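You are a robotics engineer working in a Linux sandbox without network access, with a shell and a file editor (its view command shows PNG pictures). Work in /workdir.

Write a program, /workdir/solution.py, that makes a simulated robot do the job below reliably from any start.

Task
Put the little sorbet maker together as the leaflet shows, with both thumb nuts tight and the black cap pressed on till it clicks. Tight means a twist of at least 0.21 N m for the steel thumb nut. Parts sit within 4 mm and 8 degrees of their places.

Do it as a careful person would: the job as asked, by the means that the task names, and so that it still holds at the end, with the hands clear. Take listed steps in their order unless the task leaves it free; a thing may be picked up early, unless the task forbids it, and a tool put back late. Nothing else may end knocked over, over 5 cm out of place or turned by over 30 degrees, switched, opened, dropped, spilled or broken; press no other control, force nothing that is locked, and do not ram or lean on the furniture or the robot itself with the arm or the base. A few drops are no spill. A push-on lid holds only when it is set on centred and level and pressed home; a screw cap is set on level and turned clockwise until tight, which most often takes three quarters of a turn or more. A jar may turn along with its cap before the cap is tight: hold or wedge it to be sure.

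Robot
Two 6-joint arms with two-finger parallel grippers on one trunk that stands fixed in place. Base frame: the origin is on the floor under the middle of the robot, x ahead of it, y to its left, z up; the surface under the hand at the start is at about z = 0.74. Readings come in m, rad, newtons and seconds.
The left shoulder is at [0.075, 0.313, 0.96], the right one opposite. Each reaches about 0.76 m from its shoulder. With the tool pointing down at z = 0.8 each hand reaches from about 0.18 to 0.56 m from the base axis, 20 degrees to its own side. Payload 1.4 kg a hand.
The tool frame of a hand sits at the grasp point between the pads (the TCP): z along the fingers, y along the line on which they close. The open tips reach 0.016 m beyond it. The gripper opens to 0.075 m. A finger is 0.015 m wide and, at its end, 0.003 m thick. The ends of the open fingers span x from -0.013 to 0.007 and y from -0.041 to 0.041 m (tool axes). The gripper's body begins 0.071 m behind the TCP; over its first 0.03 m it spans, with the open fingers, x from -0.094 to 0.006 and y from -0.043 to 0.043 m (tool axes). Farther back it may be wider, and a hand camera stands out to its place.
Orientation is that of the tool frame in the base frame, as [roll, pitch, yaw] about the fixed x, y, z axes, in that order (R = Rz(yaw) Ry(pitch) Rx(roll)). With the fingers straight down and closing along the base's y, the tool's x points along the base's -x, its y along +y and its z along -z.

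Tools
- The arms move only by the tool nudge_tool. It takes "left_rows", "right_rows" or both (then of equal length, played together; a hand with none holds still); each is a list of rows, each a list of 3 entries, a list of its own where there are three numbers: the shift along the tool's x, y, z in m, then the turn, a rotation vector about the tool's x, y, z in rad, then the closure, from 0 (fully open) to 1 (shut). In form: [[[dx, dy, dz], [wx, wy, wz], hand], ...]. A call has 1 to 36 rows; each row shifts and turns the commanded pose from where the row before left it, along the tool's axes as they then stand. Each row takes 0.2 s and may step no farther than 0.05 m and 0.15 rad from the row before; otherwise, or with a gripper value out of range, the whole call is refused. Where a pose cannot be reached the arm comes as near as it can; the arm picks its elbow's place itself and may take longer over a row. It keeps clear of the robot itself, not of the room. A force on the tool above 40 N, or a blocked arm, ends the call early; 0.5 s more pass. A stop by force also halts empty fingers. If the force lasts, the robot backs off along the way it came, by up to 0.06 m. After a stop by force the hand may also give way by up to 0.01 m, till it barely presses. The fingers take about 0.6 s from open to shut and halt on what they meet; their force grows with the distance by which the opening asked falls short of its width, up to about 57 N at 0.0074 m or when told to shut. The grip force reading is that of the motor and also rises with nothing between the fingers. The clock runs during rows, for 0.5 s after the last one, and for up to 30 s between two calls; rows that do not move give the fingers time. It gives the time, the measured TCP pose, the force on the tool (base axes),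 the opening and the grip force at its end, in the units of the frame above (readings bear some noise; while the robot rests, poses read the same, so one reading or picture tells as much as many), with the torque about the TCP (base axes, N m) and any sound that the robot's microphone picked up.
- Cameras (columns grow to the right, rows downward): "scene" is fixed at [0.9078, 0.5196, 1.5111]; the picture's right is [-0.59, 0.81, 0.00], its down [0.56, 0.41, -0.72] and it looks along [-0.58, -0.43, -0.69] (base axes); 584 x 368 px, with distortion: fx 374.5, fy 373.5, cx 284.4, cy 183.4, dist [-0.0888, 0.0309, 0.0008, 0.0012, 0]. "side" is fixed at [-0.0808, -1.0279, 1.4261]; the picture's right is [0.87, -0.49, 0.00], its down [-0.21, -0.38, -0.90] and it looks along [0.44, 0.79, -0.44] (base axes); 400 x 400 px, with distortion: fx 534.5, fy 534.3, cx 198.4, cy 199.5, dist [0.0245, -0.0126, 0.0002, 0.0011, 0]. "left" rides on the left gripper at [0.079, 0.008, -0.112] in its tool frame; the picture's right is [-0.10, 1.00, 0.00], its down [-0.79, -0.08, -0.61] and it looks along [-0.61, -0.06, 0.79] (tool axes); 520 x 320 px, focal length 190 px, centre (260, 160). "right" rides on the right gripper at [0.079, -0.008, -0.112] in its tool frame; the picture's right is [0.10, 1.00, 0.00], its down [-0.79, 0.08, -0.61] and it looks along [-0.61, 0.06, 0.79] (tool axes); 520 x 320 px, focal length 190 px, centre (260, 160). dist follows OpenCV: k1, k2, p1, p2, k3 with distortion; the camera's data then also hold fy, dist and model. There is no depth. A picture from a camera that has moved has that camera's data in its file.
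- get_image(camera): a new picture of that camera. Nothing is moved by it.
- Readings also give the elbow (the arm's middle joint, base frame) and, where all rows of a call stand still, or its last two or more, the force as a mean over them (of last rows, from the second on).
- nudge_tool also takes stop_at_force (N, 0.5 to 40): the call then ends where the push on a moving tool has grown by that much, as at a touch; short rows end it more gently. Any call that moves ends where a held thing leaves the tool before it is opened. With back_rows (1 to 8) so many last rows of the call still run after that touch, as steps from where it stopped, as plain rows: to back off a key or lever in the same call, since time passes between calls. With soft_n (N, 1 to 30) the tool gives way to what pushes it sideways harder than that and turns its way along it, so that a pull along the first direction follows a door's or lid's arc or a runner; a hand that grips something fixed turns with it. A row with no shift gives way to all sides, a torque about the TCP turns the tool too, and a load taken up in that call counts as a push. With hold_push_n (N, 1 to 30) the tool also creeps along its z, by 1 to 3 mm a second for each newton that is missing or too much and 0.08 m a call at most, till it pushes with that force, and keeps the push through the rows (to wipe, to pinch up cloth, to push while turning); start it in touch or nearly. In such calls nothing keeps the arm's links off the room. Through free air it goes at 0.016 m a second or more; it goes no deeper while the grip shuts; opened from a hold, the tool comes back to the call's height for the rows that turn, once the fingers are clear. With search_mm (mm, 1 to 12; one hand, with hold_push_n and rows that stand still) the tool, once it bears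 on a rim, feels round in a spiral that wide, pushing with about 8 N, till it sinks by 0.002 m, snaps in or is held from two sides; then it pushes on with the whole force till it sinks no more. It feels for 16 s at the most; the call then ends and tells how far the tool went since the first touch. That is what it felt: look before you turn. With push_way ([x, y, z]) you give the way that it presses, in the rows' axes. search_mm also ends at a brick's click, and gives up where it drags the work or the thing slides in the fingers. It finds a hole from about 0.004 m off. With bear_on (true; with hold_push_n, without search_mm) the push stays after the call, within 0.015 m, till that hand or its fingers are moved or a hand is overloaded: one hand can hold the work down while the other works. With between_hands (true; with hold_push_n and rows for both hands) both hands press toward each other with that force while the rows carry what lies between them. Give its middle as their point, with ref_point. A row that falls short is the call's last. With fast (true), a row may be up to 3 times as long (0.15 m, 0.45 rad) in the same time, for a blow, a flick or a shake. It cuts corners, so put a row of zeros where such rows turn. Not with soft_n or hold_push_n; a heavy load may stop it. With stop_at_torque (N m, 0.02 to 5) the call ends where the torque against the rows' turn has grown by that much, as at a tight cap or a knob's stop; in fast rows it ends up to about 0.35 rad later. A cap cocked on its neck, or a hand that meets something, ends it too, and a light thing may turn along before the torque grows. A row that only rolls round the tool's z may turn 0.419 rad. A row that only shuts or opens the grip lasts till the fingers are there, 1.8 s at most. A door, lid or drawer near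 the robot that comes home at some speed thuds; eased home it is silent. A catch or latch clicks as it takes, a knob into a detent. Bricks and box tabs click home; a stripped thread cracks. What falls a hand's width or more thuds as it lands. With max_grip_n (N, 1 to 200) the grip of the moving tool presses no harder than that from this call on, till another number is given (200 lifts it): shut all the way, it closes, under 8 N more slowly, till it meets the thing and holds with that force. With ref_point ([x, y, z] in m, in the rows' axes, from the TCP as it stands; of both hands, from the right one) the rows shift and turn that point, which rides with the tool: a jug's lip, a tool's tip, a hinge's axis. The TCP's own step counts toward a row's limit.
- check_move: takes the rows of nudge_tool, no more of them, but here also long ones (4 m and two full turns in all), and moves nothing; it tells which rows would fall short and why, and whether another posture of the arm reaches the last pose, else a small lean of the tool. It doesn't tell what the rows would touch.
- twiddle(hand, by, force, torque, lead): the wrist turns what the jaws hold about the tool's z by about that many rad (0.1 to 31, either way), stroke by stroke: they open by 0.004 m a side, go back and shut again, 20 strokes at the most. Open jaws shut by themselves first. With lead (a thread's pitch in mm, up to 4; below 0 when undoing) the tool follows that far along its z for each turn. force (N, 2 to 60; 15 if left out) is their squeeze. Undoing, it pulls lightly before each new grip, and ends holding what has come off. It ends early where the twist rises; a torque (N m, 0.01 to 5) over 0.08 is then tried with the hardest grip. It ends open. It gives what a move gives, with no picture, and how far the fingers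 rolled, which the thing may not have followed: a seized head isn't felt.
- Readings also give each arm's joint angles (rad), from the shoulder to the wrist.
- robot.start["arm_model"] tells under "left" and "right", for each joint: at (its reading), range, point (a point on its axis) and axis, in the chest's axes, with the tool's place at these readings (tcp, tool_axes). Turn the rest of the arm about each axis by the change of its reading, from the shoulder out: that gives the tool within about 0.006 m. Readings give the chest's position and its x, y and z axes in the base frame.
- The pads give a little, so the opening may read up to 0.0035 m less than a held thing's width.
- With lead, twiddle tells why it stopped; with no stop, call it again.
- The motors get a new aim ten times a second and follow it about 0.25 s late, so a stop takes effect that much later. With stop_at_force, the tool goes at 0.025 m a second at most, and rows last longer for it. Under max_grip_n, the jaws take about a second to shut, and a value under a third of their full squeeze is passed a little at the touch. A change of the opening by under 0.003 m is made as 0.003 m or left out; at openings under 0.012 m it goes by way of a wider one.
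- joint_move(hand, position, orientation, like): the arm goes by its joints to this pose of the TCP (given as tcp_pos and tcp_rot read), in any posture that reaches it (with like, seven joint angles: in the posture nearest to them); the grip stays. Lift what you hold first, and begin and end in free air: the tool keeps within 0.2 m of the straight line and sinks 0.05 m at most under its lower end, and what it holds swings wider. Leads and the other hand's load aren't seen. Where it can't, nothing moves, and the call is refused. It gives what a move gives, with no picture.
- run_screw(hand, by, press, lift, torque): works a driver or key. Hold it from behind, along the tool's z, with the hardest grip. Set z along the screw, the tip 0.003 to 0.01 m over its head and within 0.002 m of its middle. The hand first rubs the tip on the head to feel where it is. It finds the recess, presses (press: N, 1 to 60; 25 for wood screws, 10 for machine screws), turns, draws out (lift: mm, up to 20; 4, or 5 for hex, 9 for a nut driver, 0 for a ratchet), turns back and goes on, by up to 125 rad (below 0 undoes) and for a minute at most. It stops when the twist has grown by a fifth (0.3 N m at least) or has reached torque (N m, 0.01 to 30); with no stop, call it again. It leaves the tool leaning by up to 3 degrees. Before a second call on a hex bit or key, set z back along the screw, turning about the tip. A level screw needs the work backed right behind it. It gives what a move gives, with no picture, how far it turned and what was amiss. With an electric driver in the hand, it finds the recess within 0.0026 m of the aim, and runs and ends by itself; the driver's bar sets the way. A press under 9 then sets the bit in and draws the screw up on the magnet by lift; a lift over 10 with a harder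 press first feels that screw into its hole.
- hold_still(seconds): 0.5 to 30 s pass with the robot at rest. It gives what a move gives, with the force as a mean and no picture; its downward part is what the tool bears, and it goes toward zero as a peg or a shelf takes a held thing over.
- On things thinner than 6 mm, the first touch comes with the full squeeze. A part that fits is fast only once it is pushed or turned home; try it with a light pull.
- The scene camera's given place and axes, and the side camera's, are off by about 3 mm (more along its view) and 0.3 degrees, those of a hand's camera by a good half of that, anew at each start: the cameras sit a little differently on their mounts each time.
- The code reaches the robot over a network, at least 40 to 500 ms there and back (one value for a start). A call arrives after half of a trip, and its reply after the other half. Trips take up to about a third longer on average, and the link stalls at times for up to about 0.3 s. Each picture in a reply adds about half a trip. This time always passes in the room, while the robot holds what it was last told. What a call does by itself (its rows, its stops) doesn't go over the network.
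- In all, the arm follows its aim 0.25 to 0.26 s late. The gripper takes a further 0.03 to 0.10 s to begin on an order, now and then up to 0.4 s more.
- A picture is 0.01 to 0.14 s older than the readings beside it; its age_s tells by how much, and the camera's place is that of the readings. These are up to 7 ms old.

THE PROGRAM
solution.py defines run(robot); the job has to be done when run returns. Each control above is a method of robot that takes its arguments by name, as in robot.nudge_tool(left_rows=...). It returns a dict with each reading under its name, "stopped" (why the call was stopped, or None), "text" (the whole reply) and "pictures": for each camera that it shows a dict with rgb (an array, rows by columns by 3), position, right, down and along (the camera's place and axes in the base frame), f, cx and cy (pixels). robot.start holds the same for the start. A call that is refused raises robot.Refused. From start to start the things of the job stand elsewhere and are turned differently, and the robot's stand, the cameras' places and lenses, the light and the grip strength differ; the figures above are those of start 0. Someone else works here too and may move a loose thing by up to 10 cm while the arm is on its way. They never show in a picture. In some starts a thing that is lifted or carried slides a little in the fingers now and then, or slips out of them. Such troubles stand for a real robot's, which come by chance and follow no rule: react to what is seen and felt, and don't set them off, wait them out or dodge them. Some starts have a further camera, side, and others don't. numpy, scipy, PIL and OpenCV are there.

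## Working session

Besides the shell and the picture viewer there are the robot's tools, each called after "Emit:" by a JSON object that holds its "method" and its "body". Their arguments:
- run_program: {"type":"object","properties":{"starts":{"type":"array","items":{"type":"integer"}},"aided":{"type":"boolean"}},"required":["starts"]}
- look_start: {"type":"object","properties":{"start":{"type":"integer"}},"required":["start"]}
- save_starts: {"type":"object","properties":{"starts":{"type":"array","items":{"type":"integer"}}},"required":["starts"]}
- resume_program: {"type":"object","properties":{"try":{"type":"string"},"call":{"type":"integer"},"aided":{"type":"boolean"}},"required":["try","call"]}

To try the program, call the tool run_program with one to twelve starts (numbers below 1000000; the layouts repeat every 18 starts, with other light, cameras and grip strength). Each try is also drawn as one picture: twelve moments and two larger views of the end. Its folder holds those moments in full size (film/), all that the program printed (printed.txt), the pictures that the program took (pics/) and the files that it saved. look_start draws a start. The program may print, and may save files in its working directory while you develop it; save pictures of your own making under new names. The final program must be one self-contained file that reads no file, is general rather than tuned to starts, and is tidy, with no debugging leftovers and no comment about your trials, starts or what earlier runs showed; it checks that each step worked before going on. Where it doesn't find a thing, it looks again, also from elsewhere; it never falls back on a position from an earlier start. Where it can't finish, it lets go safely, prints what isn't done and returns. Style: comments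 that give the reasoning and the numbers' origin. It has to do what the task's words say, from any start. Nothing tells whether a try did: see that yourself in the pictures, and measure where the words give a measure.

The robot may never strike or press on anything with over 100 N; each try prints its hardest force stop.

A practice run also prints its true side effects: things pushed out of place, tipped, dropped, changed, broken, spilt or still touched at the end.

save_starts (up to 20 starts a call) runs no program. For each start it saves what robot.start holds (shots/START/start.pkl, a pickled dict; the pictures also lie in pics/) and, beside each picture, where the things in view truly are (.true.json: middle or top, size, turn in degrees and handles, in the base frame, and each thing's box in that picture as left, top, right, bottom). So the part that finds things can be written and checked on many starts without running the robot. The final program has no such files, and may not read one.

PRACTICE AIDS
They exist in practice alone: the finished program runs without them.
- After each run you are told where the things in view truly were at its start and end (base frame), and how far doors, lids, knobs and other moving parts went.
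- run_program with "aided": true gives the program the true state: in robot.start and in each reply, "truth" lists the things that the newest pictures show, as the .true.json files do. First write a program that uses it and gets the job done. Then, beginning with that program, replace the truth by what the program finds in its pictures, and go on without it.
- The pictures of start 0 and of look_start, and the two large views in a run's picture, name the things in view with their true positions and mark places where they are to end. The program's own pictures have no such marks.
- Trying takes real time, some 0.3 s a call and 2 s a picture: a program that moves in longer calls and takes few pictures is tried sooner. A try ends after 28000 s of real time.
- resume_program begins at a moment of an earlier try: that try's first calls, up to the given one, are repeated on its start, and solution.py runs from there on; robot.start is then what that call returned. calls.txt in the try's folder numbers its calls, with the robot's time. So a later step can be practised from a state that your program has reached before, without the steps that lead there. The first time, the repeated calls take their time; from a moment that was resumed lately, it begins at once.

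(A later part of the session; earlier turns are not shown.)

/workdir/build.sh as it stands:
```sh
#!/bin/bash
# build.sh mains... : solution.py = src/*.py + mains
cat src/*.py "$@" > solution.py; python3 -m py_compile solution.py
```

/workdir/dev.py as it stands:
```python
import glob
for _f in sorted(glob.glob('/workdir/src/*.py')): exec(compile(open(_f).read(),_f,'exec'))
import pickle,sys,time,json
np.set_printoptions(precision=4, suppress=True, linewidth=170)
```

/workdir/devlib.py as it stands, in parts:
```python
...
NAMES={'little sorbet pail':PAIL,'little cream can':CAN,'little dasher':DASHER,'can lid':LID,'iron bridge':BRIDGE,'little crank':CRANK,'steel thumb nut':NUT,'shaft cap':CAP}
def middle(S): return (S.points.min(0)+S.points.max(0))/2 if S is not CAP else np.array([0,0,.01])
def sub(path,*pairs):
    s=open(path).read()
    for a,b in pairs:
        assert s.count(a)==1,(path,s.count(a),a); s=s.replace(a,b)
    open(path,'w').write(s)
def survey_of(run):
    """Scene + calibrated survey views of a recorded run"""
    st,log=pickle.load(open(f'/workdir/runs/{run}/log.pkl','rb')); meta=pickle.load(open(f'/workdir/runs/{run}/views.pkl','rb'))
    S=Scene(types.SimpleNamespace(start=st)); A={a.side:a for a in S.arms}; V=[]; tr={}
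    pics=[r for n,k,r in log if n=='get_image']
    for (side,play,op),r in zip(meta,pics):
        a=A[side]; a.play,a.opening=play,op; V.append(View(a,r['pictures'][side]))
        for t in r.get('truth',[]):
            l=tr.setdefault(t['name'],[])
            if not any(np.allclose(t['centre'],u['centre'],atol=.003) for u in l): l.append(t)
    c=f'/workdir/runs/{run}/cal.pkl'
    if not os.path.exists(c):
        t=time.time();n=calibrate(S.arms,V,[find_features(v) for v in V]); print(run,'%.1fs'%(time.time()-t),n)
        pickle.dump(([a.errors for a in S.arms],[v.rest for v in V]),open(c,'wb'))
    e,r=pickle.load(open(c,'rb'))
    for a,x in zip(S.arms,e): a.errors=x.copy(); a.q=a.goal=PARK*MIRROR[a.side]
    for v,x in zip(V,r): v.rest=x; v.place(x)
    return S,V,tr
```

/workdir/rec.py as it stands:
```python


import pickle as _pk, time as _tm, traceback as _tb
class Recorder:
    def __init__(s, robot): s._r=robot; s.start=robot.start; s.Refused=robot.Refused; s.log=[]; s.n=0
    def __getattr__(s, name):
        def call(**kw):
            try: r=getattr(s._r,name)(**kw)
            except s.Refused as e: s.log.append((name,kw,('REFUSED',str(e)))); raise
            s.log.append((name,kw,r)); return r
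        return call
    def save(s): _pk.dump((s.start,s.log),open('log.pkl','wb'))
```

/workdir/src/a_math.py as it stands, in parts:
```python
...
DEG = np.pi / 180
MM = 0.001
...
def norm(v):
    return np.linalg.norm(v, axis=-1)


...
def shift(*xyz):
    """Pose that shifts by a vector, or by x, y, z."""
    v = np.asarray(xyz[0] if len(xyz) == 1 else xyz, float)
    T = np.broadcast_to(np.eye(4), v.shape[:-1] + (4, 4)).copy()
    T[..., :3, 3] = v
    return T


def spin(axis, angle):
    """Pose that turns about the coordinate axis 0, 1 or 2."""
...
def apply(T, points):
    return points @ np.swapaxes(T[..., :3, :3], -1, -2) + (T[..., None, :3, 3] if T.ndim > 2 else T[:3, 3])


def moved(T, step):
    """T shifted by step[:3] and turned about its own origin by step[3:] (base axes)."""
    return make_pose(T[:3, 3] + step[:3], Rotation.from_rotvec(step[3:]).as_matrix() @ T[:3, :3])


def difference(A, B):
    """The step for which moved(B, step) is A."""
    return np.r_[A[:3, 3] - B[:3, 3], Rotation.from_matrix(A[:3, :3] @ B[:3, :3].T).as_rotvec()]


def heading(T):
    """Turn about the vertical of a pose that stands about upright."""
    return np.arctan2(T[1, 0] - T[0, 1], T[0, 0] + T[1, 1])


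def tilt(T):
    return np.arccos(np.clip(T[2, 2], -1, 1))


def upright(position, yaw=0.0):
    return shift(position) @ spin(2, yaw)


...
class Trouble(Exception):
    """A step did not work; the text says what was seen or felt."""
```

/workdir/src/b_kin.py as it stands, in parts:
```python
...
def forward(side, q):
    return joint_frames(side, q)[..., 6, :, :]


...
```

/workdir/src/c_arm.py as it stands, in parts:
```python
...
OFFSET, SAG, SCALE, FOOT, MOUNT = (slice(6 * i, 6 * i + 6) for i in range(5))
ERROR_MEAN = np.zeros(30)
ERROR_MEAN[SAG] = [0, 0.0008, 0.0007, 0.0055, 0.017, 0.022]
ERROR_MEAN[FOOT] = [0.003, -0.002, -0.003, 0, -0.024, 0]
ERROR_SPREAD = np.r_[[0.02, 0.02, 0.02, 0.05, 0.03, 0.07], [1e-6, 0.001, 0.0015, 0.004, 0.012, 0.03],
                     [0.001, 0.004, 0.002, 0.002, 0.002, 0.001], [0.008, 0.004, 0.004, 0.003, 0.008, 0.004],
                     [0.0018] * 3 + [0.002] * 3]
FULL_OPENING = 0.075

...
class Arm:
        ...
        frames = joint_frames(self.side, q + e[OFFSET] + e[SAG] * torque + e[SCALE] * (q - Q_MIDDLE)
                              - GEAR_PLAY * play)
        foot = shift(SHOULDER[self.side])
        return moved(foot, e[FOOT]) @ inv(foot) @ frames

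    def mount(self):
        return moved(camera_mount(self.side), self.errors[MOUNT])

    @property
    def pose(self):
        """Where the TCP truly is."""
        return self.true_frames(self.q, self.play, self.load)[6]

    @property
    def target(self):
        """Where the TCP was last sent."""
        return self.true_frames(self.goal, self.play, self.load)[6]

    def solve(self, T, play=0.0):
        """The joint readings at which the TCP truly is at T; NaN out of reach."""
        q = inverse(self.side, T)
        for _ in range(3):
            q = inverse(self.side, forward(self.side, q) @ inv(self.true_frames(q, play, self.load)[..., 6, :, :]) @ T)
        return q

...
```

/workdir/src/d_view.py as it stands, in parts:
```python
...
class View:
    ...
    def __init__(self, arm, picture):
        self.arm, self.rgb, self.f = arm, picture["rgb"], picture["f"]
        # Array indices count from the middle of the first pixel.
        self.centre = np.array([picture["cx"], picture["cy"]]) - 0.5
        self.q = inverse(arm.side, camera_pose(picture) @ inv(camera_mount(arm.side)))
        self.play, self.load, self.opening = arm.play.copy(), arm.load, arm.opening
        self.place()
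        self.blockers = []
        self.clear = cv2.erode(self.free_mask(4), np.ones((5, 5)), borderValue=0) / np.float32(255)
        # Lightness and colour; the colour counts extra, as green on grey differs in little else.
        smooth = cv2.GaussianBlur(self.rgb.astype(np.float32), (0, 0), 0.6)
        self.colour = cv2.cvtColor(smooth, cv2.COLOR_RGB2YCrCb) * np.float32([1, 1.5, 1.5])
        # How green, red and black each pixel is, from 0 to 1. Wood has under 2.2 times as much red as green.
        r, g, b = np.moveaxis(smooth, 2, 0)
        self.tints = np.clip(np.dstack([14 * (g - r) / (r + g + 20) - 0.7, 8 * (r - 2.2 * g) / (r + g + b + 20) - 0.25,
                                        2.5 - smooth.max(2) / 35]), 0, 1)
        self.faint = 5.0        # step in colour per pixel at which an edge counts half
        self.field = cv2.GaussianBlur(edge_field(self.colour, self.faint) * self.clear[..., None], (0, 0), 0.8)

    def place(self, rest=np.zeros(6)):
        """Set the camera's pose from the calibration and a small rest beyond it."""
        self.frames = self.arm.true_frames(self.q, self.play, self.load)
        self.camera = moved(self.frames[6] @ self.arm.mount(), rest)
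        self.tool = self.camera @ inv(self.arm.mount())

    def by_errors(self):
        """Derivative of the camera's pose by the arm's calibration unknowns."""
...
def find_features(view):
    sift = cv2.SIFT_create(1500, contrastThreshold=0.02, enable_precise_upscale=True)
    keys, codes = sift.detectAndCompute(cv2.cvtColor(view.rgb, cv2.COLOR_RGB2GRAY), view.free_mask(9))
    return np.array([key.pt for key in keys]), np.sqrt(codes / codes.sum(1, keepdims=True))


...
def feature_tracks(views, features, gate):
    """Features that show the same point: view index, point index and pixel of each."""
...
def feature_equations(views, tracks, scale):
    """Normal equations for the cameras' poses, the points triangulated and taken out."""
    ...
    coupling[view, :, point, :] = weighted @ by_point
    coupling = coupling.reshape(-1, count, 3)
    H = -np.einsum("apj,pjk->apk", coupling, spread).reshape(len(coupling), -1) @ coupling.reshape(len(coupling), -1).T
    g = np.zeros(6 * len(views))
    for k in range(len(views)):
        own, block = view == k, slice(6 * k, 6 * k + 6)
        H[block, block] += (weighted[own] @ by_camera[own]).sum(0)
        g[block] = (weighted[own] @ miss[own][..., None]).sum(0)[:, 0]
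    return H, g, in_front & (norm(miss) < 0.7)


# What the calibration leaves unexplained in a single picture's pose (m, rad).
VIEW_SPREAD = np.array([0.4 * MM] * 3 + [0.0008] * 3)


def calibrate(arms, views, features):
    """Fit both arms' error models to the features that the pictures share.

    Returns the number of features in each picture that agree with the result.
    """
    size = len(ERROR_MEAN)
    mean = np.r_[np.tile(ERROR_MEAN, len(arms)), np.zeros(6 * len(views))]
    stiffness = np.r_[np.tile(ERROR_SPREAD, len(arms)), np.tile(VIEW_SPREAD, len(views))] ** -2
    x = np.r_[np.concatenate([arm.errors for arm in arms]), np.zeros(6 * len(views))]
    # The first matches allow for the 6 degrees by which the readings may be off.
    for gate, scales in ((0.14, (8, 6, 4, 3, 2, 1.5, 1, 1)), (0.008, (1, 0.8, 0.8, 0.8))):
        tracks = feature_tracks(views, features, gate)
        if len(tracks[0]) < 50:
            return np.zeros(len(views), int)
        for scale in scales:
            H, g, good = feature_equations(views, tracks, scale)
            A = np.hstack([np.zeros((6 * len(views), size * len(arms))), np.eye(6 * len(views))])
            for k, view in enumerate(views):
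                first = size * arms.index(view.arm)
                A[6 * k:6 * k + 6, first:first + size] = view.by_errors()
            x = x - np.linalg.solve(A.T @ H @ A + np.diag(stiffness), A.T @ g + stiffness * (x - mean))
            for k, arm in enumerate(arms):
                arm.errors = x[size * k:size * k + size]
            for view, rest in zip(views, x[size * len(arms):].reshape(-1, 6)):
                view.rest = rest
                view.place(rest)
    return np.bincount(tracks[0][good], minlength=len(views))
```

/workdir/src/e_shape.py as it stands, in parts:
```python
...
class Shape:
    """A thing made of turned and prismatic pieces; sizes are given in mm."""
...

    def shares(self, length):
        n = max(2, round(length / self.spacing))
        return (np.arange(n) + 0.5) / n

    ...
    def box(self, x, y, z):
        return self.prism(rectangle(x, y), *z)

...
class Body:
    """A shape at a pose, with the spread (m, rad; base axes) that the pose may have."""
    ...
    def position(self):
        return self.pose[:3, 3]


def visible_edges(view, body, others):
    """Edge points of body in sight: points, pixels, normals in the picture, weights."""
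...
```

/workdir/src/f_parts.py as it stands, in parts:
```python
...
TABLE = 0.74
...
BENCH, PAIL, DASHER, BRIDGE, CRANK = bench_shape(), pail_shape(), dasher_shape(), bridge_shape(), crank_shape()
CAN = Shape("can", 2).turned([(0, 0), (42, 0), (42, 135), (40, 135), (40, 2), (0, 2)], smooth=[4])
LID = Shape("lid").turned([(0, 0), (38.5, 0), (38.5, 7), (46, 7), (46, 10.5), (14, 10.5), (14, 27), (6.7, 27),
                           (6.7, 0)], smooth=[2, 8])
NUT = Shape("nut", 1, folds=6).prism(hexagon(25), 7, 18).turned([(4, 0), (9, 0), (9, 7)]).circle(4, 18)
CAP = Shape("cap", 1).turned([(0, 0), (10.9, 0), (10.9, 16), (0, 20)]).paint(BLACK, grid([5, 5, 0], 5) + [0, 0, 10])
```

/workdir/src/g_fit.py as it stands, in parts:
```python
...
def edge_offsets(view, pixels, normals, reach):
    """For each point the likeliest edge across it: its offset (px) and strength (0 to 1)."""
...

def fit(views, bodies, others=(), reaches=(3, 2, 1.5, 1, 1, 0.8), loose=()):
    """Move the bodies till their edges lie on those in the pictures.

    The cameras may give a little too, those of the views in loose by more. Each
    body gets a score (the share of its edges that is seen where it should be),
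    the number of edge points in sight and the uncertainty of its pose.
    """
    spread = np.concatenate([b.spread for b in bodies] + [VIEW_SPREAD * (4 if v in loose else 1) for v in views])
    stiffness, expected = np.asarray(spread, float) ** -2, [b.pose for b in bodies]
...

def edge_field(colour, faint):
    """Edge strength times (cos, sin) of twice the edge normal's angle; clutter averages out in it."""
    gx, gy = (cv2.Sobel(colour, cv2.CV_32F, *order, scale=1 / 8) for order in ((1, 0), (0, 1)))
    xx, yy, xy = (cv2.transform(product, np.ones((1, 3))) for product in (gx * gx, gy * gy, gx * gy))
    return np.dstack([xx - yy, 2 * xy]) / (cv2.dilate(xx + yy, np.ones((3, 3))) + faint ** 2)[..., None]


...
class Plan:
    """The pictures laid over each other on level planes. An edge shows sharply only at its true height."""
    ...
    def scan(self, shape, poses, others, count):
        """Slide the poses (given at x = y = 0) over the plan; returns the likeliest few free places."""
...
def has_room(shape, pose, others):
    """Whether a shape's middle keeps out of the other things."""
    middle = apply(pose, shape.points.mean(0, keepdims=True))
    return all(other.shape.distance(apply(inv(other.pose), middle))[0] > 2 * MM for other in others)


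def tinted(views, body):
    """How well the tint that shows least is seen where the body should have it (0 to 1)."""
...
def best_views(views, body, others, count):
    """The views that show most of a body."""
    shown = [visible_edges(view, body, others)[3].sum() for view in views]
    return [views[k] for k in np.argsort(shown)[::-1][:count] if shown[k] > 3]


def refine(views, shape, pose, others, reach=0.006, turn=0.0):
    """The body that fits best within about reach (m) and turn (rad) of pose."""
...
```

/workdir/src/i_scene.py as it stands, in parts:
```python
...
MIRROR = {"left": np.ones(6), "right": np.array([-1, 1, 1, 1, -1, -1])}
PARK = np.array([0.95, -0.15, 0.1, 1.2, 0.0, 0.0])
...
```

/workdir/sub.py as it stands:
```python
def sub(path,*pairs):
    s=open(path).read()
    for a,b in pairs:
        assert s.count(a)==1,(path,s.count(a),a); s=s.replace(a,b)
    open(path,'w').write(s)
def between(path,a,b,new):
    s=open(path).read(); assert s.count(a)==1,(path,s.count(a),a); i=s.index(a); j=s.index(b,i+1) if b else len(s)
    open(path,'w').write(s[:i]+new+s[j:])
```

```bash
cd /workdir; python3 - <<'E'
from sub import *
between('src/g_fit.py','def fit(views, bodies','def edge_field','''def edge_equations(views, bodies, others, reach):
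    """Normal equations for the poses of the cameras and then of the bodies.

    Each body gets a score (the share of its edges that is seen where it should
    be) and the number of its edge points in sight.
    """
    size = 6 * (len(views) + len(bodies))
    H, g = np.zeros((size, size)), np.zeros(size)
    for i, body in enumerate(bodies, len(views)):
        found = body.seen = 0.0
        for k, view in enumerate(views):
            points, pixels, normals, weights = visible_edges(view, body, [b for b in (*bodies, *others) if b is not body])
            if len(points) == 0:
                continue
            offset, strength = edge_offsets(view, pixels, normals, reach)
            found += weights @ (strength * np.exp(-0.5 * (offset / 0.7) ** 2))
            body.seen += weights.sum()
            weights = weights * strength / (1 + (offset / reach) ** 2) ** 2 / (0.5 * reach) ** 2
            by_point = (normals[:, None] @ view.by_point(points))[:, 0]
            J = np.c_[-by_point, -np.cross(points - view.camera[:3, 3], by_point),
                      by_point, np.cross(points - body.position, by_point)]
            index = np.r_[6 * k:6 * k + 6, 6 * i:6 * i + 6]
            H[np.ix_(index, index)] += J.T * weights @ J
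            g[index] -= J.T @ (weights * offset)
        body.score = found / (body.seen + 3)
    return H, g


def fit(views, bodies, others=(), reaches=(3, 2, 1.5, 1, 1, 0.8)):
    """Move the bodies till their edges lie on those in the pictures.

    The cameras may give a little too; returns their poses.
    """
    stiffness = np.concatenate([VIEW_SPREAD] * len(views) + [b.spread for b in bodies]) ** -2
    expected, rests = [b.pose for b in bodies], np.zeros((len(views), 6))
    for reach in reaches:
        H, g = edge_equations(views, bodies, others, reach)
        off = np.concatenate([*rests, *(difference(b.pose, T) for b, T in zip(bodies, expected))])
        steps = -np.linalg.solve(H + np.diag(stiffness), g + stiffness * off).reshape(-1, 6)
        rests += steps[:len(views)]
        for view, rest in zip(views, rests):
            view.place(view.rest + rest)
        for body, step in zip(bodies, steps[len(views):]):
            body.pose = moved(body.pose, step)
    cameras = [view.camera for view in views]
    for view in views:
        view.place(view.rest)
    return cameras


''')
between('src/d_view.py','def calibrate(arms',None,'''def adjust(arms, views, H, g, bodies=()):
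    """One step of the arms' error models, from normal equations for the cameras and for bodies on the table."""
    size, count = len(ERROR_MEAN) * len(arms), len(views)
    A = np.hstack([np.zeros((len(g), size)), np.eye(len(g))])
    for k, view in enumerate(views):
        first = len(ERROR_MEAN) * arms.index(view.arm)
        A[6 * k:6 * k + 6, first:first + len(ERROR_MEAN)] = view.by_errors()
    standing = [difference(b.pose, upright([*b.position[:2], TABLE], heading(b.pose))) for b in bodies]
    off = np.concatenate([arm.errors - ERROR_MEAN for arm in arms] + [view.rest for view in views] + standing)
    stiffness = np.concatenate([ERROR_SPREAD] * len(arms) + [VIEW_SPREAD] * count + [STANDING] * len(bodies)) ** -2
    step = -np.linalg.solve(A.T @ H @ A + np.diag(stiffness), A.T @ g + stiffness * off)
    for arm, change in zip(arms, np.split(step[:size], len(arms))):
        arm.errors = arm.errors + change
    changes = step[size:].reshape(-1, 6)
    for view, change in zip(views, changes):
        view.rest = view.rest + change
        view.place(view.rest)
    for body, change in zip(bodies, changes[count:]):
        body.pose = moved(body.pose, change)


def calibrate(arms, views):
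    """Fit both arms' error models to the features that the pictures share; returns these."""
    features = [find_features(view) for view in views]
    # The first matches allow for the 6 degrees by which the readings may be off.
    for gate, scales in ((0.14, (8, 6, 4, 3, 2, 1.5, 1, 1)), (0.008, (1, 0.8, 0.8, 0.8))):
        tracks = feature_tracks(views, features, gate)
        if len(tracks[0]) < 50:
            raise Trouble("the pictures show too little to calibrate the arms")
        for scale in scales:
            adjust(arms, views, *feature_equations(views, tracks, scale))
    return tracks


def level(arms, views, tracks, bodies, share=0.1):
    """Calibrate on, with bodies that stand on the table; that also makes the table level, at its nominal height."""
    for reach in (2, 1.5, 1, 1):
        # The shapes are a few tenths of a millimetre off all over, so their many edges count less.
        H, g = (share * part for part in edge_equations(views, bodies, (), reach))
        by_features, pull = feature_equations(views, tracks, 0.8)
        H[:len(pull), :len(pull)] += by_features
        g[:len(pull)] += pull
        adjust(arms, views, H, g, bodies)
''')
sub('src/d_view.py',("    return H, g, in_front & (norm(miss) < 0.7)","    return H, g"),
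("VIEW_SPREAD = np.array([0.4 * MM] * 3 + [0.0008] * 3)\n","VIEW_SPREAD = np.array([0.4 * MM] * 3 + [0.0008] * 3)\n# The spread of a body's pose when it stands on the table.\nSTANDING = np.array([0.05, 0.05, 0.5 * MM, 0.003, 0.003, 0.5])\n"),
("        self.place()\n        self.blockers","        self.rest = np.zeros(6)\n        self.place(self.rest)\n        self.blockers"),
("def place(self, rest=np.zeros(6)):","def place(self, rest):"))
between('devlib.py',"    c=f'/workdir/runs/{run}/cal.pkl'",None,'''    c=f'/workdir/runs/{run}/{stage}.pkl'
    if stage=='cal' and not os.path.exists(c):
        S.tracks=calibrate(S.arms,V); save_stage(run,stage,S,V)
    e,r,S.tracks,things=pickle.load(open(c,'rb'))
    for a,x in zip(S.arms,e): a.errors=x.copy(); a.q=a.goal=PARK*MIRROR[a.side]; a.aim=forward(a.side,a.q)
    for v,x in zip(V,r): v.rest=x; v.place(x)
    S.things=[]
    for n,P,sc in things: b=Body(SHAPES[n],P); b.score=sc; S.things.append(b)
    return S,V,tr
SHAPES={s.name:s for s in [BENCH,*NAMES.values()]}
def save_stage(run,stage,S,V):
    pickle.dump(([a.errors for a in S.arms],[v.rest for v in V],S.tracks,[(b.shape.name,b.pose,b.score) for b in S.things if b.shape.name!='unseen']),open(f'/workdir/runs/{run}/{stage}.pkl','wb'))
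RUNS={int(p.split('start')[1]):os.path.basename(p) for p in glob.glob('/workdir/runs/01[123]_start*')}
RUNS=dict(sorted(RUNS.items()))
def tname(S): return [k for k in NAMES if NAMES[k] is S][0]
def miss(b,tr):
    d=[apply(b.pose,middle(b.shape))-t['centre'] for t in tr.get(tname(b.shape),[])]
    return min(d,key=norm) if d else np.ones(3)
def pmap(f,xs):
    import multiprocessing as mp
    cv2.setNumThreads(1)
    with mp.Pool(2) as p: return p.map(f,list(xs),1)
''')
sub('devlib.py',("def survey_of(run):","def survey_of(run,stage='cal'):"))
E
rm runs/011*/cal.pkl
cat > tmp/s3.py <<'E'
import os; os.environ['OMP_NUM_THREADS']=os.environ['OPENBLAS_NUM_THREADS']='1'
import sys; sys.path.insert(0,'/workdir')
from devlib import *
BOARD=Shape('board',2,folds=1).box((-160,30),250,(0,8))
def one(s):
    S,V,tr=survey_of(RUNS[s]); t0=time.time(); plan=Plan(V,(.18,-.6),(.68,.6)); o=[]
    c=plan.scan(BOARD,[upright([0,0,TABLE],y*DEG) for y in range(-4,5)],[],4); B=sorted([refine(V,BENCH,P,[]) for P in c],key=lambda b:-b.score); found=[B[0]]; o.append('bench %.2f/%.2f'%(B[0].score,B[1].score))
    for Sh in (PAIL,CAN,LID,DASHER):
        step={'pail':3,'dasher':6}.get(Sh.name,360)
        poses=[upright([0,0,TABLE],y) for y in np.arange(0,360/max(Sh.folds,1),step)*DEG]
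        B=sorted([refine(V,Sh,P,found) for P in plan.scan(Sh,poses,found,2 if Sh is PAIL else 6)],key=lambda b:-b.score); found.append(B[0])
        o.append('%s %.2f/%.2f %s'%(Sh.name,B[0].score,B[1].score,(miss(B[0],tr)*1e3).round().astype(int).tolist()))
    S.things=found; save_stage(RUNS[s],'big',S,V)
    return '%2d '%s+' '.join(o)+' %.0fs'%(time.time()-t0)
print('\n'.join(pmap(one,RUNS)))
E
time python3 tmp/s3.py
```

```text
 0 bench 0.57/0.34 pail 0.70/0.17 [-5, 0, 7] can 0.62/0.33 [-1, 1, 8] lid 0.86/0.21 [-2, 0, 8] dasher 0.64/0.26 [-3, 1, 7] 22s
 1 bench 0.59/0.32 pail 0.71/0.17 [-4, 7, 0] can 0.68/0.35 [0, 7, 1] lid 0.79/0.37 [-1, 6, 2] dasher 0.64/0.28 [0, 6, 1] 20s
 2 bench 0.56/0.33 pail 0.72/0.13 [7, -5, 1] can 0.63/0.37 [9, -5, 1] lid 0.85/0.52 [9, -5, 2] dasher 0.63/0.27 [8, -5, 6] 21s
 3 bench 0.63/0.40 pail 0.71/0.17 [5, -3, 1] can 0.72/0.31 [6, -3, 1] lid 0.87/0.40 [5, -3, 2] dasher 0.61/0.23 [6, -4, 3] 20s
 4 bench 0.55/0.31 pail 0.64/0.17 [17, 0, -1] can 0.62/0.33 [21, 1, -2] lid 0.84/0.29 [21, 0, 0] dasher 0.61/0.31 [21, 0, 1] 21s
 5 bench 0.58/0.40 pail 0.69/0.22 [18, 0, 0] can 0.60/0.22 [19, 0, 0] lid 0.80/0.33 [21, 0, 1] dasher 0.62/0.24 [20, 0, 0] 21s
 6 bench 0.58/0.36 pail 0.68/0.17 [-3, -5, 0] can 0.58/0.32 [-4, -7, -1] lid 0.85/0.41 [-5, -5, 2] dasher 0.60/0.25 [-6, -7, 3] 22s
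 7 bench 0.61/0.29 pail 0.73/0.18 [4, 5, 0] can 0.66/0.38 [10, 4, 0] lid 0.83/0.32 [5, 2, 1] dasher 0.64/0.29 [9, 3, 1] 21s
 8 bench 0.57/0.29 pail 0.68/0.20 [4, -5, 0] can 0.60/0.33 [2, -6, 1] lid 0.83/0.30 [2, -4, 3] dasher 0.60/0.25 [1, -6, 2] 20s
 9 bench 0.65/0.36 pail 0.70/0.17 [1, 0, -1] can 0.59/0.27 [1, 1, -2] lid 0.86/0.33 [0, 1, 2] dasher 0.62/0.26 [1, 0, 0] 22s
10 bench 0.58/0.40 pail 0.74/0.22 [3, -10, -3] can 0.78/0.27 [3, -10, -1] lid 0.86/0.38 [2, -12, 0] dasher 0.65/0.33 [0, -10, 0] 20s
11 bench 0.59/0.37 pail 0.74/0.16 [2, 2, 0] can 0.69/0.38 [5, 3, 0] lid 0.86/0.41 [7, 0, 1] dasher 0.67/0.32 [6, 2, 5] 19s
12 bench 0.57/0.31 pail 0.73/0.18 [1, -4, 0] can 0.64/0.39 [-1, -5, 0] lid 0.82/0.38 [-1, -4, 1] dasher 0.63/0.34 [-3, -5, 3] 21s
13 bench 0.57/0.31 pail 0.69/0.18 [-3, 1, -1] can 0.60/0.35 [-2, 1, -2] lid 0.85/0.32 [-2, 1, 1] dasher 0.57/0.23 [-1, 0, 2] 21s
14 bench 0.65/0.29 pail 0.71/0.19 [0, 10, 2] can 0.63/0.42 [7, 9, 2] lid 0.86/0.37 [5, 5, 2] dasher 0.64/0.27 [10, 6, 0] 21s
15 bench 0.64/0.35 pail 0.69/0.25 [9, -1, -2] can 0.58/0.35 [11, -2, -3] lid 0.78/0.31 [10, -2, 0] dasher 0.56/0.29 [10, -2, 1] 22s
16 bench 0.62/0.40 pail 0.76/0.17 [4, 3, 1] can 0.69/0.25 [5, 1, 0] lid 0.88/0.39 [4, 2, 1] dasher 0.69/0.25 [4, 1, 0] 22s
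17 bench 0.63/0.28 pail 0.69/0.20 [-1, 2, -2] can 0.52/0.34 [1, 2, -2] lid 0.84/0.38 [1, 1, -1] dasher 0.61/0.25 [1, 2, 2] 22s
real	3m48.570s
user	7m15.291s
sys	0m8.379s
```

```bash
cd /workdir
cat > tmp/s4.py <<'E'
import os; os.environ['OMP_NUM_THREADS']=os.environ['OPENBLAS_NUM_THREADS']='1'
import sys; sys.path.insert(0,'/workdir')
from devlib import *
def both(S,V,tr):
    # same things as fitted by each arm alone
    out=[];M=[]
    for b in S.things:
        P=[]
        for a in S.arms:
            o=[x for x in S.things if x is not b]; vs=best_views([v for v in V if v.arm is a],b,o,6)
            for v in vs: v.keep=v.rest; v.rest=np.zeros(6); v.place(v.rest)
            c=Body(b.shape,b.pose,[.004]*3+[.05]*3); fit(vs,[c],o); P.append(c)
            for v in vs: v.rest=v.keep; v.place(v.rest)
        if min(p.seen for p in P)>40: out.append(norm(apply(P[0].pose,middle(b.shape))-apply(P[1].pose,middle(b.shape))))
        if b.shape is not BENCH: M.append((apply(P[1].pose,middle(b.shape)),miss(P[1],tr)))
    p,m=map(np.array,zip(*M)); A=np.vstack([np.c_[np.ones(4),np.zeros(4),-p[:,1]],np.c_[np.zeros(4),np.ones(4),p[:,0]]]); y=np.r_[m[:,0],m[:,1]]; r=y-A@np.linalg.lstsq(A,y,rcond=None)[0]
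    return np.sqrt(np.mean(np.square(out)))*1e3,np.sqrt(np.mean(r**2))*1e3,*(m[:,2]*1e3),np.sqrt(np.mean(np.square([v.rest[3:] for v in V])))*1e3
def one(s):
    R=[]
    for share in (0,0.03,0.3):
        S,V,tr=survey_of(RUNS[s],'big')
        if share: level(S.arms,V,S.tracks,S.things,share)
        R.append(both(S,V,tr))
    save_stage(RUNS[s],'lev',S,V)
    return R,[a.errors for a in S.arms],[(b.position[2]-TABLE,tilt(b.pose)) for b in S.things]
R,E,Z=zip(*pmap(one,RUNS)); R=np.array(R); print(R.mean(0).round(2)); print(R.std(0).round(2)); print(R.max(0).round(2))
E=np.array(E)*1e3; np.set_printoptions(precision=1)
for k in (0,1): print(E[:,k].mean(0).reshape(5,6)); print(E[:,k].std(0).reshape(5,6))
print(np.mean(Z,0).T*1e3,np.std(Z,0).T*1e3)
E
time python3 tmp/s4.py
```

```text
[[ 1.8   0.46  0.15 -0.31  2.02  2.17  0.71]
 [ 1.65  0.41 -0.42 -0.79  1.92  0.41  0.73]
 [ 1.62  0.41 -0.8  -1.39  1.69  0.5   0.77]]
[[0.52 0.19 1.94 2.44 1.66 2.01 0.1 ]
 [0.45 0.16 0.29 1.05 0.79 0.68 0.1 ]
 [0.48 0.15 0.33 1.27 0.86 0.93 0.1 ]]
[[ 2.76  0.84  6.33  7.13  7.46  6.92  0.94]
 [ 2.71  0.83  0.11  1.6   3.41  1.45  0.98]
 [ 2.71  0.67 -0.15  1.17  3.24  2.12  1.06]]
[[  2.4   0.1 -25.6  13.    3.3   0.6]
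 [  0.    1.4   4.5   5.   18.7  37.8]
 [  0.8  -1.    1.    0.1   0.3  -0.1]
 [  4.3  -1.4  -2.1  -1.2 -16.4   0.1]
 [  0.1   0.    0.4  -0.3  -0.3  -0. ]]
[[ 9.7  5.   7.3 41.8 20.3 37.7]
 [ 0.   0.2  0.4  1.1  1.4 13.6]
 [ 0.6  0.9  1.1  1.   0.5  0.3]
 [ 4.6  1.8  2.7  1.8  5.8  0.4]
 [ 1.4  1.   1.9  2.   1.3  0.2]]
[[  2.8   3.6 -25.7  -5.3   3.1   7.5]
 [  0.    1.3   4.4   3.6  17.7  24.6]
 [  0.7   0.1   1.   -0.7   0.5  -0.4]
 [  1.7  -2.6  -1.1   0.2 -16.5   0.1]
 [  0.3  -0.   -0.2   1.1   0.6   0. ]]
[[ 9.6  6.   5.6 39.2 26.5 45.1]
 [ 0.   0.1  0.5  1.2  1.8 10.8]
 [ 0.6  0.9  0.9  1.1  0.8  0.3]
 [ 4.6  1.8  1.5  2.8  6.6  0.4]
 [ 1.4  1.2  1.2  1.2  1.9  0.2]]
[[ 0.8 -1.3 -0.6  0.6  0.5]
 [10.9  5.   6.8  1.4  3.5]] [[0.3 0.3 0.6 0.3 0.7]
 [2.4 1.4 3.2 0.7 1.9]]
real	1m50.835s
user	3m33.553s
sys	0m1.245s
```

```bash
cd /workdir; python3 - <<'E'
from sub import *
between('src/c_arm.py',"ERROR_MEAN[SAG] =","FULL_OPENING",'''ERROR_MEAN[OFFSET] = [0, 0, -0.029, 0, 0, 0]
ERROR_MEAN[SAG] = [0, 0.0014, 0.005, 0.0043, 0.018, 0.031]
ERROR_MEAN[SCALE] = [0.0012, 0, 0.001, 0, 0, 0]
ERROR_MEAN[FOOT] = [0.003, -0.002, -0.002, 0, -0.016, 0]
ERROR_SPREAD = np.r_[[0.015, 0.012, 0.015, 0.05, 0.03, 0.06], [1e-6, 0.0006, 0.0012, 0.003, 0.008, 0.025],
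                     [0.001, 0.003, 0.002, 0.002, 0.002, 0.001], [0.008, 0.004, 0.004, 0.004, 0.008, 0.004],
                     [0.0018] * 3 + [0.002] * 3]
''')
sub('src/d_view.py',("def level(arms, views, tracks, bodies, share=0.1):","def level(arms, views, tracks, bodies):"),("(share * part for","(0.03 * part for"))
E
cat > tmp/s4.py <<'E'
import os; os.environ['OMP_NUM_THREADS']=os.environ['OPENBLAS_NUM_THREADS']='1'
import sys; sys.path.insert(0,'/workdir')
from devlib import *
def one(s):
    S,V,tr=survey_of(RUNS[s],'big')
    level(S.arms,V,S.tracks,S.things)
    save_stage(RUNS[s],'lev',S,V)
    return [a.errors for a in S.arms],[np.r_[b.position[2]-TABLE,b.pose[:2,2]] for b in S.things],{k:[(t['size'],t['tilt']) for t in v] for k,v in tr.items() if k in NAMES}
E,Z,T=zip(*pmap(one,RUNS))
E=np.array(E)*1e3; np.set_printoptions(precision=1)
print(E.mean((0,1)).reshape(5,6))
print(np.mean(Z,0).T*1e3,np.std(Z,0).T*1e3); print(T[1])
for s,t in enumerate(T): print(s,{k:[x[1] for x in v] for k,v in t.items() if any(x[1]>(9 if 'crank' in k else 0) for x in v)},[k for k in NAMES if len(t.get(k,[]))!=1+('nut' in k)])
E
time python3 tmp/s4.py
```

```text
[[  1.7   2.1 -31.4   4.    3.2   4. ]
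 [  0.    1.3   5.5   4.   18.5  32.4]
 [  1.   -0.1   1.1   0.2   0.3  -0.2]
 [  3.   -2.   -1.2  -0.3 -16.9   0.1]
 [  0.1  -0.1   0.2   0.4   0.3   0. ]]
[[ 0.4 -0.8 -0.   0.4  0. ]
 [-3.4  2.9  0.5 -0.1 -0.1]
 [ 0.3  0.7 -0.6  0.1  0.6]] [[0.1 0.1 0.2 0.1 0.1]
 [1.  0.9 0.7 0.1 0.7]
 [0.6 0.8 0.5 0.1 0.6]]
{'little sorbet pail': [([0.226, 0.162, 0.197], 0)], 'little cream can': [([0.084, 0.084, 0.135], 0)], 'little dasher': [([0.073, 0.073, 0.196], 0)], 'can lid': [([0.092, 0.092, 0.027], 0)], 'iron bridge': [([0.224, 0.03, 0.012], 0)], 'little crank': [([0.089, 0.024, 0.066], 9)], 'steel thumb nut': [([0.029, 0.025, 0.018], 0), ([0.029, 0.025, 0.018], 0)], 'shaft cap': [([0.022, 0.022, 0.02], 0)]}
0 {'steel thumb nut': [0, 63]} []
1 {} []
2 {} []
3 {'little crank': [86]} []
4 {} []
5 {} []
6 {'little crank': [86]} []
7 {} []
8 {'iron bridge': [18], 'little crank': [16]} []
9 {} []
10 {} []
11 {'little crank': [16]} []
12 {} []
13 {'steel thumb nut': [90, 0]} []
14 {'iron bridge': [25]} []
15 {'iron bridge': [4]} []
16 {'shaft cap': [27]} []
17 {'iron bridge': [27]} []
real	0m21.290s
user	0m40.518s
sys	0m0.650s
```

```bash
cd /workdir; python3 - <<'E'
from sub import *
sub('src/c_arm.py',("[0, 0, -0.029, 0, 0, 0]","[0, 0, -0.032, 0, 0, 0]"),("[0, 0.0014, 0.005, 0.0043, 0.018, 0.031]","[0, 0.0013, 0.0056, 0.004, 0.0185, 0.032]"),("[0.003, -0.002, -0.002, 0, -0.016, 0]","[0.003, -0.002, -0.001, 0, -0.017, 0]"))
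E
cat > src/h_find.py <<'E'


# ----------------------------------------------------------------------------
# Finding a part anywhere on the table.
# ----------------------------------------------------------------------------
def resting(shape, step, leans, floors):
    """Poses in all headings (step in degrees), for each lean (pitch, roll) and floor (mm over the table)."""
    poses = []
    for pitch, roll in leans:
        lean = spin(1, pitch * DEG) @ spin(0, roll * DEG)
        lean = shift(-apply(lean, shape.middle)) @ lean
        folds = (shape.folds or 360) if pitch == roll == 0 else 1
        poses += [upright([0, 0, TABLE + floor * MM - apply(lean, shape.points)[:, 2].min()], yaw * DEG) @ lean
                  for floor in floors for yaw in np.arange(0, 360 / folds, step)]
    return poses


def likely_poses(shape):
    """The usual poses of a shape, then the rarer ones. Small parts may lie on the board (8 mm) or lean on a rib."""
    tipped = [(pitch, 0) for pitch in (30, 60, 90, 120, 150, 180)]
    if shape is BENCH:
        return [[upright([0, 0, TABLE], yaw * DEG) for yaw in range(-4, 5)]]
    if shape is PAIL:
        return [resting(shape, 3, [(0, 0)], [0])]
    if shape is BRIDGE:
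        return [resting(shape, 2, [(0, 0)], [0, 8, 20]), resting(shape, 2, [(0, 22), (3, 0), (0, 90)], [0, 8, 12])]
    if shape is CRANK:
        return [resting(shape, 5, [(8, 0), (16, 0)], [0, 8]), resting(shape, 5, [(0, 88), (0, -88), (-40, 180)], [0, 8])]
    if shape in (NUT, CAP):
        return [resting(shape, 12, [(0, 0)], [0, 8]), resting(shape, 18, tipped, [0, 8])]
    return [resting(shape, 6, [(0, 0)], [0]), resting(shape, 4, [(0, 180)] + [(0, roll) for roll in (90, 80)], [0])]


def merit(views, body, others):
    """How well a fitted body explains the pictures; one that floats or is sunk in the table is no find."""
    floor = apply(body.pose, body.shape.points)[:, 2].min() - TABLE
    highest = 0.022 if body.shape in (BRIDGE, CRANK) else 0.011
    misplaced = max(-0.002 - floor, floor - highest, 0) / 0.004
    tint = tinted(best_views(views, body, others, 7), body)
    return body.score * min(1, 0.3 + tint) * np.exp(-misplaced ** 2)


def find(plan, shape, others, sure=0.6, verbose=None):
    """The body of this shape that the plan's pictures show best, with its merit as its score."""
    found = []
    for rare, poses in enumerate(likely_poses(shape)):
        for pose in plan.scan(shape, poses, others, 3 if shape in (BENCH, PAIL) else 6):
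            body = refine(plan.views, shape, pose, others, turn=0.15 * rare)
            body.score = merit(plan.views, body, others) * has_room(shape, body.pose, others) - 0.03 * rare
            body.rare = rare
            found.append(body)
        if max((body.score for body in found), default=0) > sure:
            break
    if verbose is not None: verbose += found
    return max(found, key=lambda body: body.score, default=None)
E
python3 - <<'E'
import os; os.chdir('/workdir')
from sub import *
sub('src/e_shape.py',("    def shares(self, length):","""    @property
    def middle(self):
        return (self.low + self.high) / 2

    def shares(self, length):"""))
E
cat > tmp/s5.py <<'E'
import os; os.environ['OMP_NUM_THREADS']=os.environ['OPENBLAS_NUM_THREADS']='1'
import sys; sys.path.insert(0,'/workdir')
from devlib import *
def one(s):
    S,V,tr=survey_of(RUNS[s],'lev'); plan=Plan(V,(.18,-.6),(.68,.6)); o=[]
    off=np.mean([miss(b,tr) for b in S.things[1:]],0)*[1,1,0]
    for Sh in (BRIDGE,CRANK,CAP,NUT,NUT):
        t0=time.time(); L=[]; b=find(plan,Sh,S.things,sure=9,verbose=L); S.things.append(b)
        ok=lambda c:norm(miss(c,tr)-off)<.008
        tt=min(tr[tname(Sh)],key=lambda t:norm(apply(b.pose,middle(Sh))-t['centre']))['tilt']
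        w=max([c.score for c in L if not ok(c)]+[0]); u=max([c.score for c in L if not c.rare])
        o.append('%s%s %.2f(%.2f)/%.2f %d|%d t%d/%d'%(Sh.name[:2],'' if ok(b) else '!!',b.score,u,w,norm((miss(b,tr)-off)[:2])*1e3,miss(b,tr)[2]*1e3,round(tilt(b.pose)/DEG),tt)+(' %.0fs'%(time.time()-t0) if s==0 else ''))
    save_stage(RUNS[s],'all',S,V)
    return '%2d '%s+'  '.join(o)
print('\n'.join(pmap(one,[int(x) for x in sys.argv[1:]] or RUNS)))
E
time python3 tmp/s5.py
```

```text
Still running in the background as job /tmp/bash_jobs.1000/79cd3c891104 (pid 3383).
```

```bash
cd /workdir; cat /tmp/bash_jobs.1000/79cd3c891104/stdout /tmp/bash_jobs.1000/79cd3c891104/stderr; cat /tmp/bash_jobs.1000/79cd3c891104/rc; ls runs/*/all.pkl; ps aux | grep s5 | head
```

```text
 0 br 0.78(0.78)/0.65 3|-1 t1/0 35s  cr 0.65(0.65)/0.17 4|0 t9/9 32s  ca 0.76(0.76)/0.33 3|0 t2/0 3s  nu 0.75(0.68)/0.50 4|0 t63/63 4s  nu 0.68(0.68)/0.50 4|0 t1/0 4s
 1 br 0.76(0.76)/0.63 3|-1 t0/0  cr 0.71(0.71)/0.19 3|0 t9/9  ca 0.74(0.74)/0.45 2|-1 t2/0  nu 0.73(0.73)/0.45 4|0 t1/0  nu 0.70(0.70)/0.45 4|0 t1/0
 2 br 0.76(0.76)/0.62 1|-1 t0/0  cr 0.71(0.71)/0.12 1|0 t9/9  ca 0.67(0.67)/0.33 0|0 t2/0  nu 0.73(0.73)/0.46 1|0 t2/0  nu 0.73(0.73)/0.46 0|0 t1/0
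 3 br 0.83(0.83)/0.69 1|-2 t1/0  cr 0.65(0.24)/0.24 0|0 t86/86  ca 0.72(0.72)/0.42 0|0 t4/0  nu 0.75(0.75)/0.55 0|0 t3/0  nu 0.71(0.71)/0.55 0|0 t1/0
 4 br 0.69(0.69)/0.58 2|-1 t1/0  cr 0.68(0.68)/0.37 2|0 t9/9  ca 0.63(0.63)/0.46 2|-1 t3/0  nu 0.66(0.66)/0.52 1|0 t3/0  nu 0.54(0.54)/0.52 3|0 t2/0
 5 br 0.77(0.77)/0.62 3|-1 t1/0  cr 0.68(0.68)/0.13 4|0 t9/9  ca 0.70(0.70)/0.33 3|-1 t5/0  nu 0.72(0.72)/0.44 2|0 t1/0  nu 0.65(0.65)/0.43 2|0 t1/0
 6 br 0.79(0.79)/0.65 3|-1 t0/0  cr 0.68(0.22)/0.22 4|0 t84/86  ca 0.72(0.72)/0.29 2|0 t1/0  nu 0.75(0.75)/0.48 4|0 t4/0  nu 0.69(0.69)/0.50 2|0 t2/0
 7 br 0.77(0.77)/0.57 3|-1 t1/0  cr 0.69(0.69)/0.08 3|0 t9/9  ca 0.74(0.74)/0.38 2|0 t2/0  nu 0.72(0.72)/0.49 4|0 t2/0  nu 0.69(0.69)/0.49 4|0 t2/0
 8 br 0.78(0.78)/0.63 3|0 t17/18  cr 0.71(0.71)/0.27 4|0 t16/16  ca 0.71(0.71)/0.31 2|0 t2/0  nu 0.71(0.71)/0.50 2|0 t3/0  nu 0.70(0.70)/0.50 3|0 t2/0
 9 br 0.82(0.82)/0.66 0|-1 t0/0  cr 0.72(0.72)/0.36 0|0 t9/9  ca 0.63(0.63)/0.37 0|-1 t4/0  nu 0.67(0.67)/0.57 0|0 t2/0  nu 0.65(0.65)/0.57 0|0 t3/0
10 br 0.82(0.82)/0.64 4|-2 t1/0  cr 0.72(0.72)/0.33 3|0 t0/0  ca 0.79(0.79)/0.42 5|-1 t4/0  nu 0.76(0.76)/0.50 2|0 t1/0  nu 0.73(0.73)/0.50 1|0 t1/0
11 br 0.83(0.83)/0.69 3|0 t1/0  cr 0.77(0.77)/0.36 3|-1 t17/16  ca 0.83(0.83)/0.38 3|0 t2/0  nu 0.77(0.77)/0.47 5|0 t1/0  nu 0.75(0.75)/0.47 3|0 t1/0
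12 br 0.77(0.77)/0.63 3|-1 t1/0  cr 0.43(0.43)/0.32 1|1 t4/0  ca 0.79(0.79)/0.37 2|0 t2/0  nu 0.72(0.72)/0.49 3|0 t1/0  nu 0.67(0.67)/0.49 2|0 t1/0
13 br 0.74(0.74)/0.60 1|-1 t1/0  cr 0.68(0.68)/0.31 1|0 t9/9  ca 0.65(0.65)/0.39 1|0 t2/0  nu 0.70(0.70)/0.45 1|0 t1/0  nu 0.47(0.47)/0.45 3|-4 t5/90
14 br!! 0.78(0.66)/0.78 8|0 t26/25  cr!! 0.54(0.54)/0.54 10|2 t13/9  ca 0.80(0.80)/0.28 7|-1 t2/0  nu!! 0.72(0.72)/0.72 11|0 t3/0  nu 0.71(0.71)/0.52 3|0 t3/0
15 br 0.88(0.88)/0.73 0|0 t4/4  cr 0.70(0.70)/0.37 0|1 t9/9  ca 0.78(0.78)/0.37 0|0 t1/0  nu 0.71(0.71)/0.49 0|0 t3/0  nu!! 0.49(0.48)/0.49 249|9 t168/0
16 br 0.84(0.84)/0.66 1|-1 t1/0  cr 0.77(0.77)/0.35 1|0 t9/9  ca 0.73(0.73)/0.47 1|0 t24/27  nu 0.74(0.74)/0.53 0|0 t0/0  nu 0.74(0.74)/0.53 0|0 t1/0
17 br 0.79(0.79)/0.39 2|0 t25/27  cr 0.61(0.61)/0.11 0|0 t9/9  ca 0.72(0.72)/0.33 1|0 t3/0  nu 0.73(0.73)/0.50 2|0 t3/0  nu 0.69(0.69)/0.50 1|0 t4/0

real	11m57.748s
user	23m31.233s
sys	0m3.368s
0
runs/011_start0/all.pkl
runs/011_start2/all.pkl
runs/012_start1/all.pkl
runs/012_start3/all.pkl
runs/012_start4/all.pkl
runs/012_start5/all.pkl
runs/012_start6/all.pkl
runs/012_start7/all.pkl
runs/012_start8/all.pkl
runs/012_start9/all.pkl
runs/013_start10/all.pkl
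runs/013_start11/all.pkl
runs/013_start12/all.pkl
runs/013_start13/all.pkl
runs/013_start14/all.pkl
runs/013_start15/all.pkl
runs/013_start16/all.pkl
runs/013_start17/all.pkl
agent     3416  0.0  0.0   4320  2652 ?        S    01:09   0:00 grep s5
```

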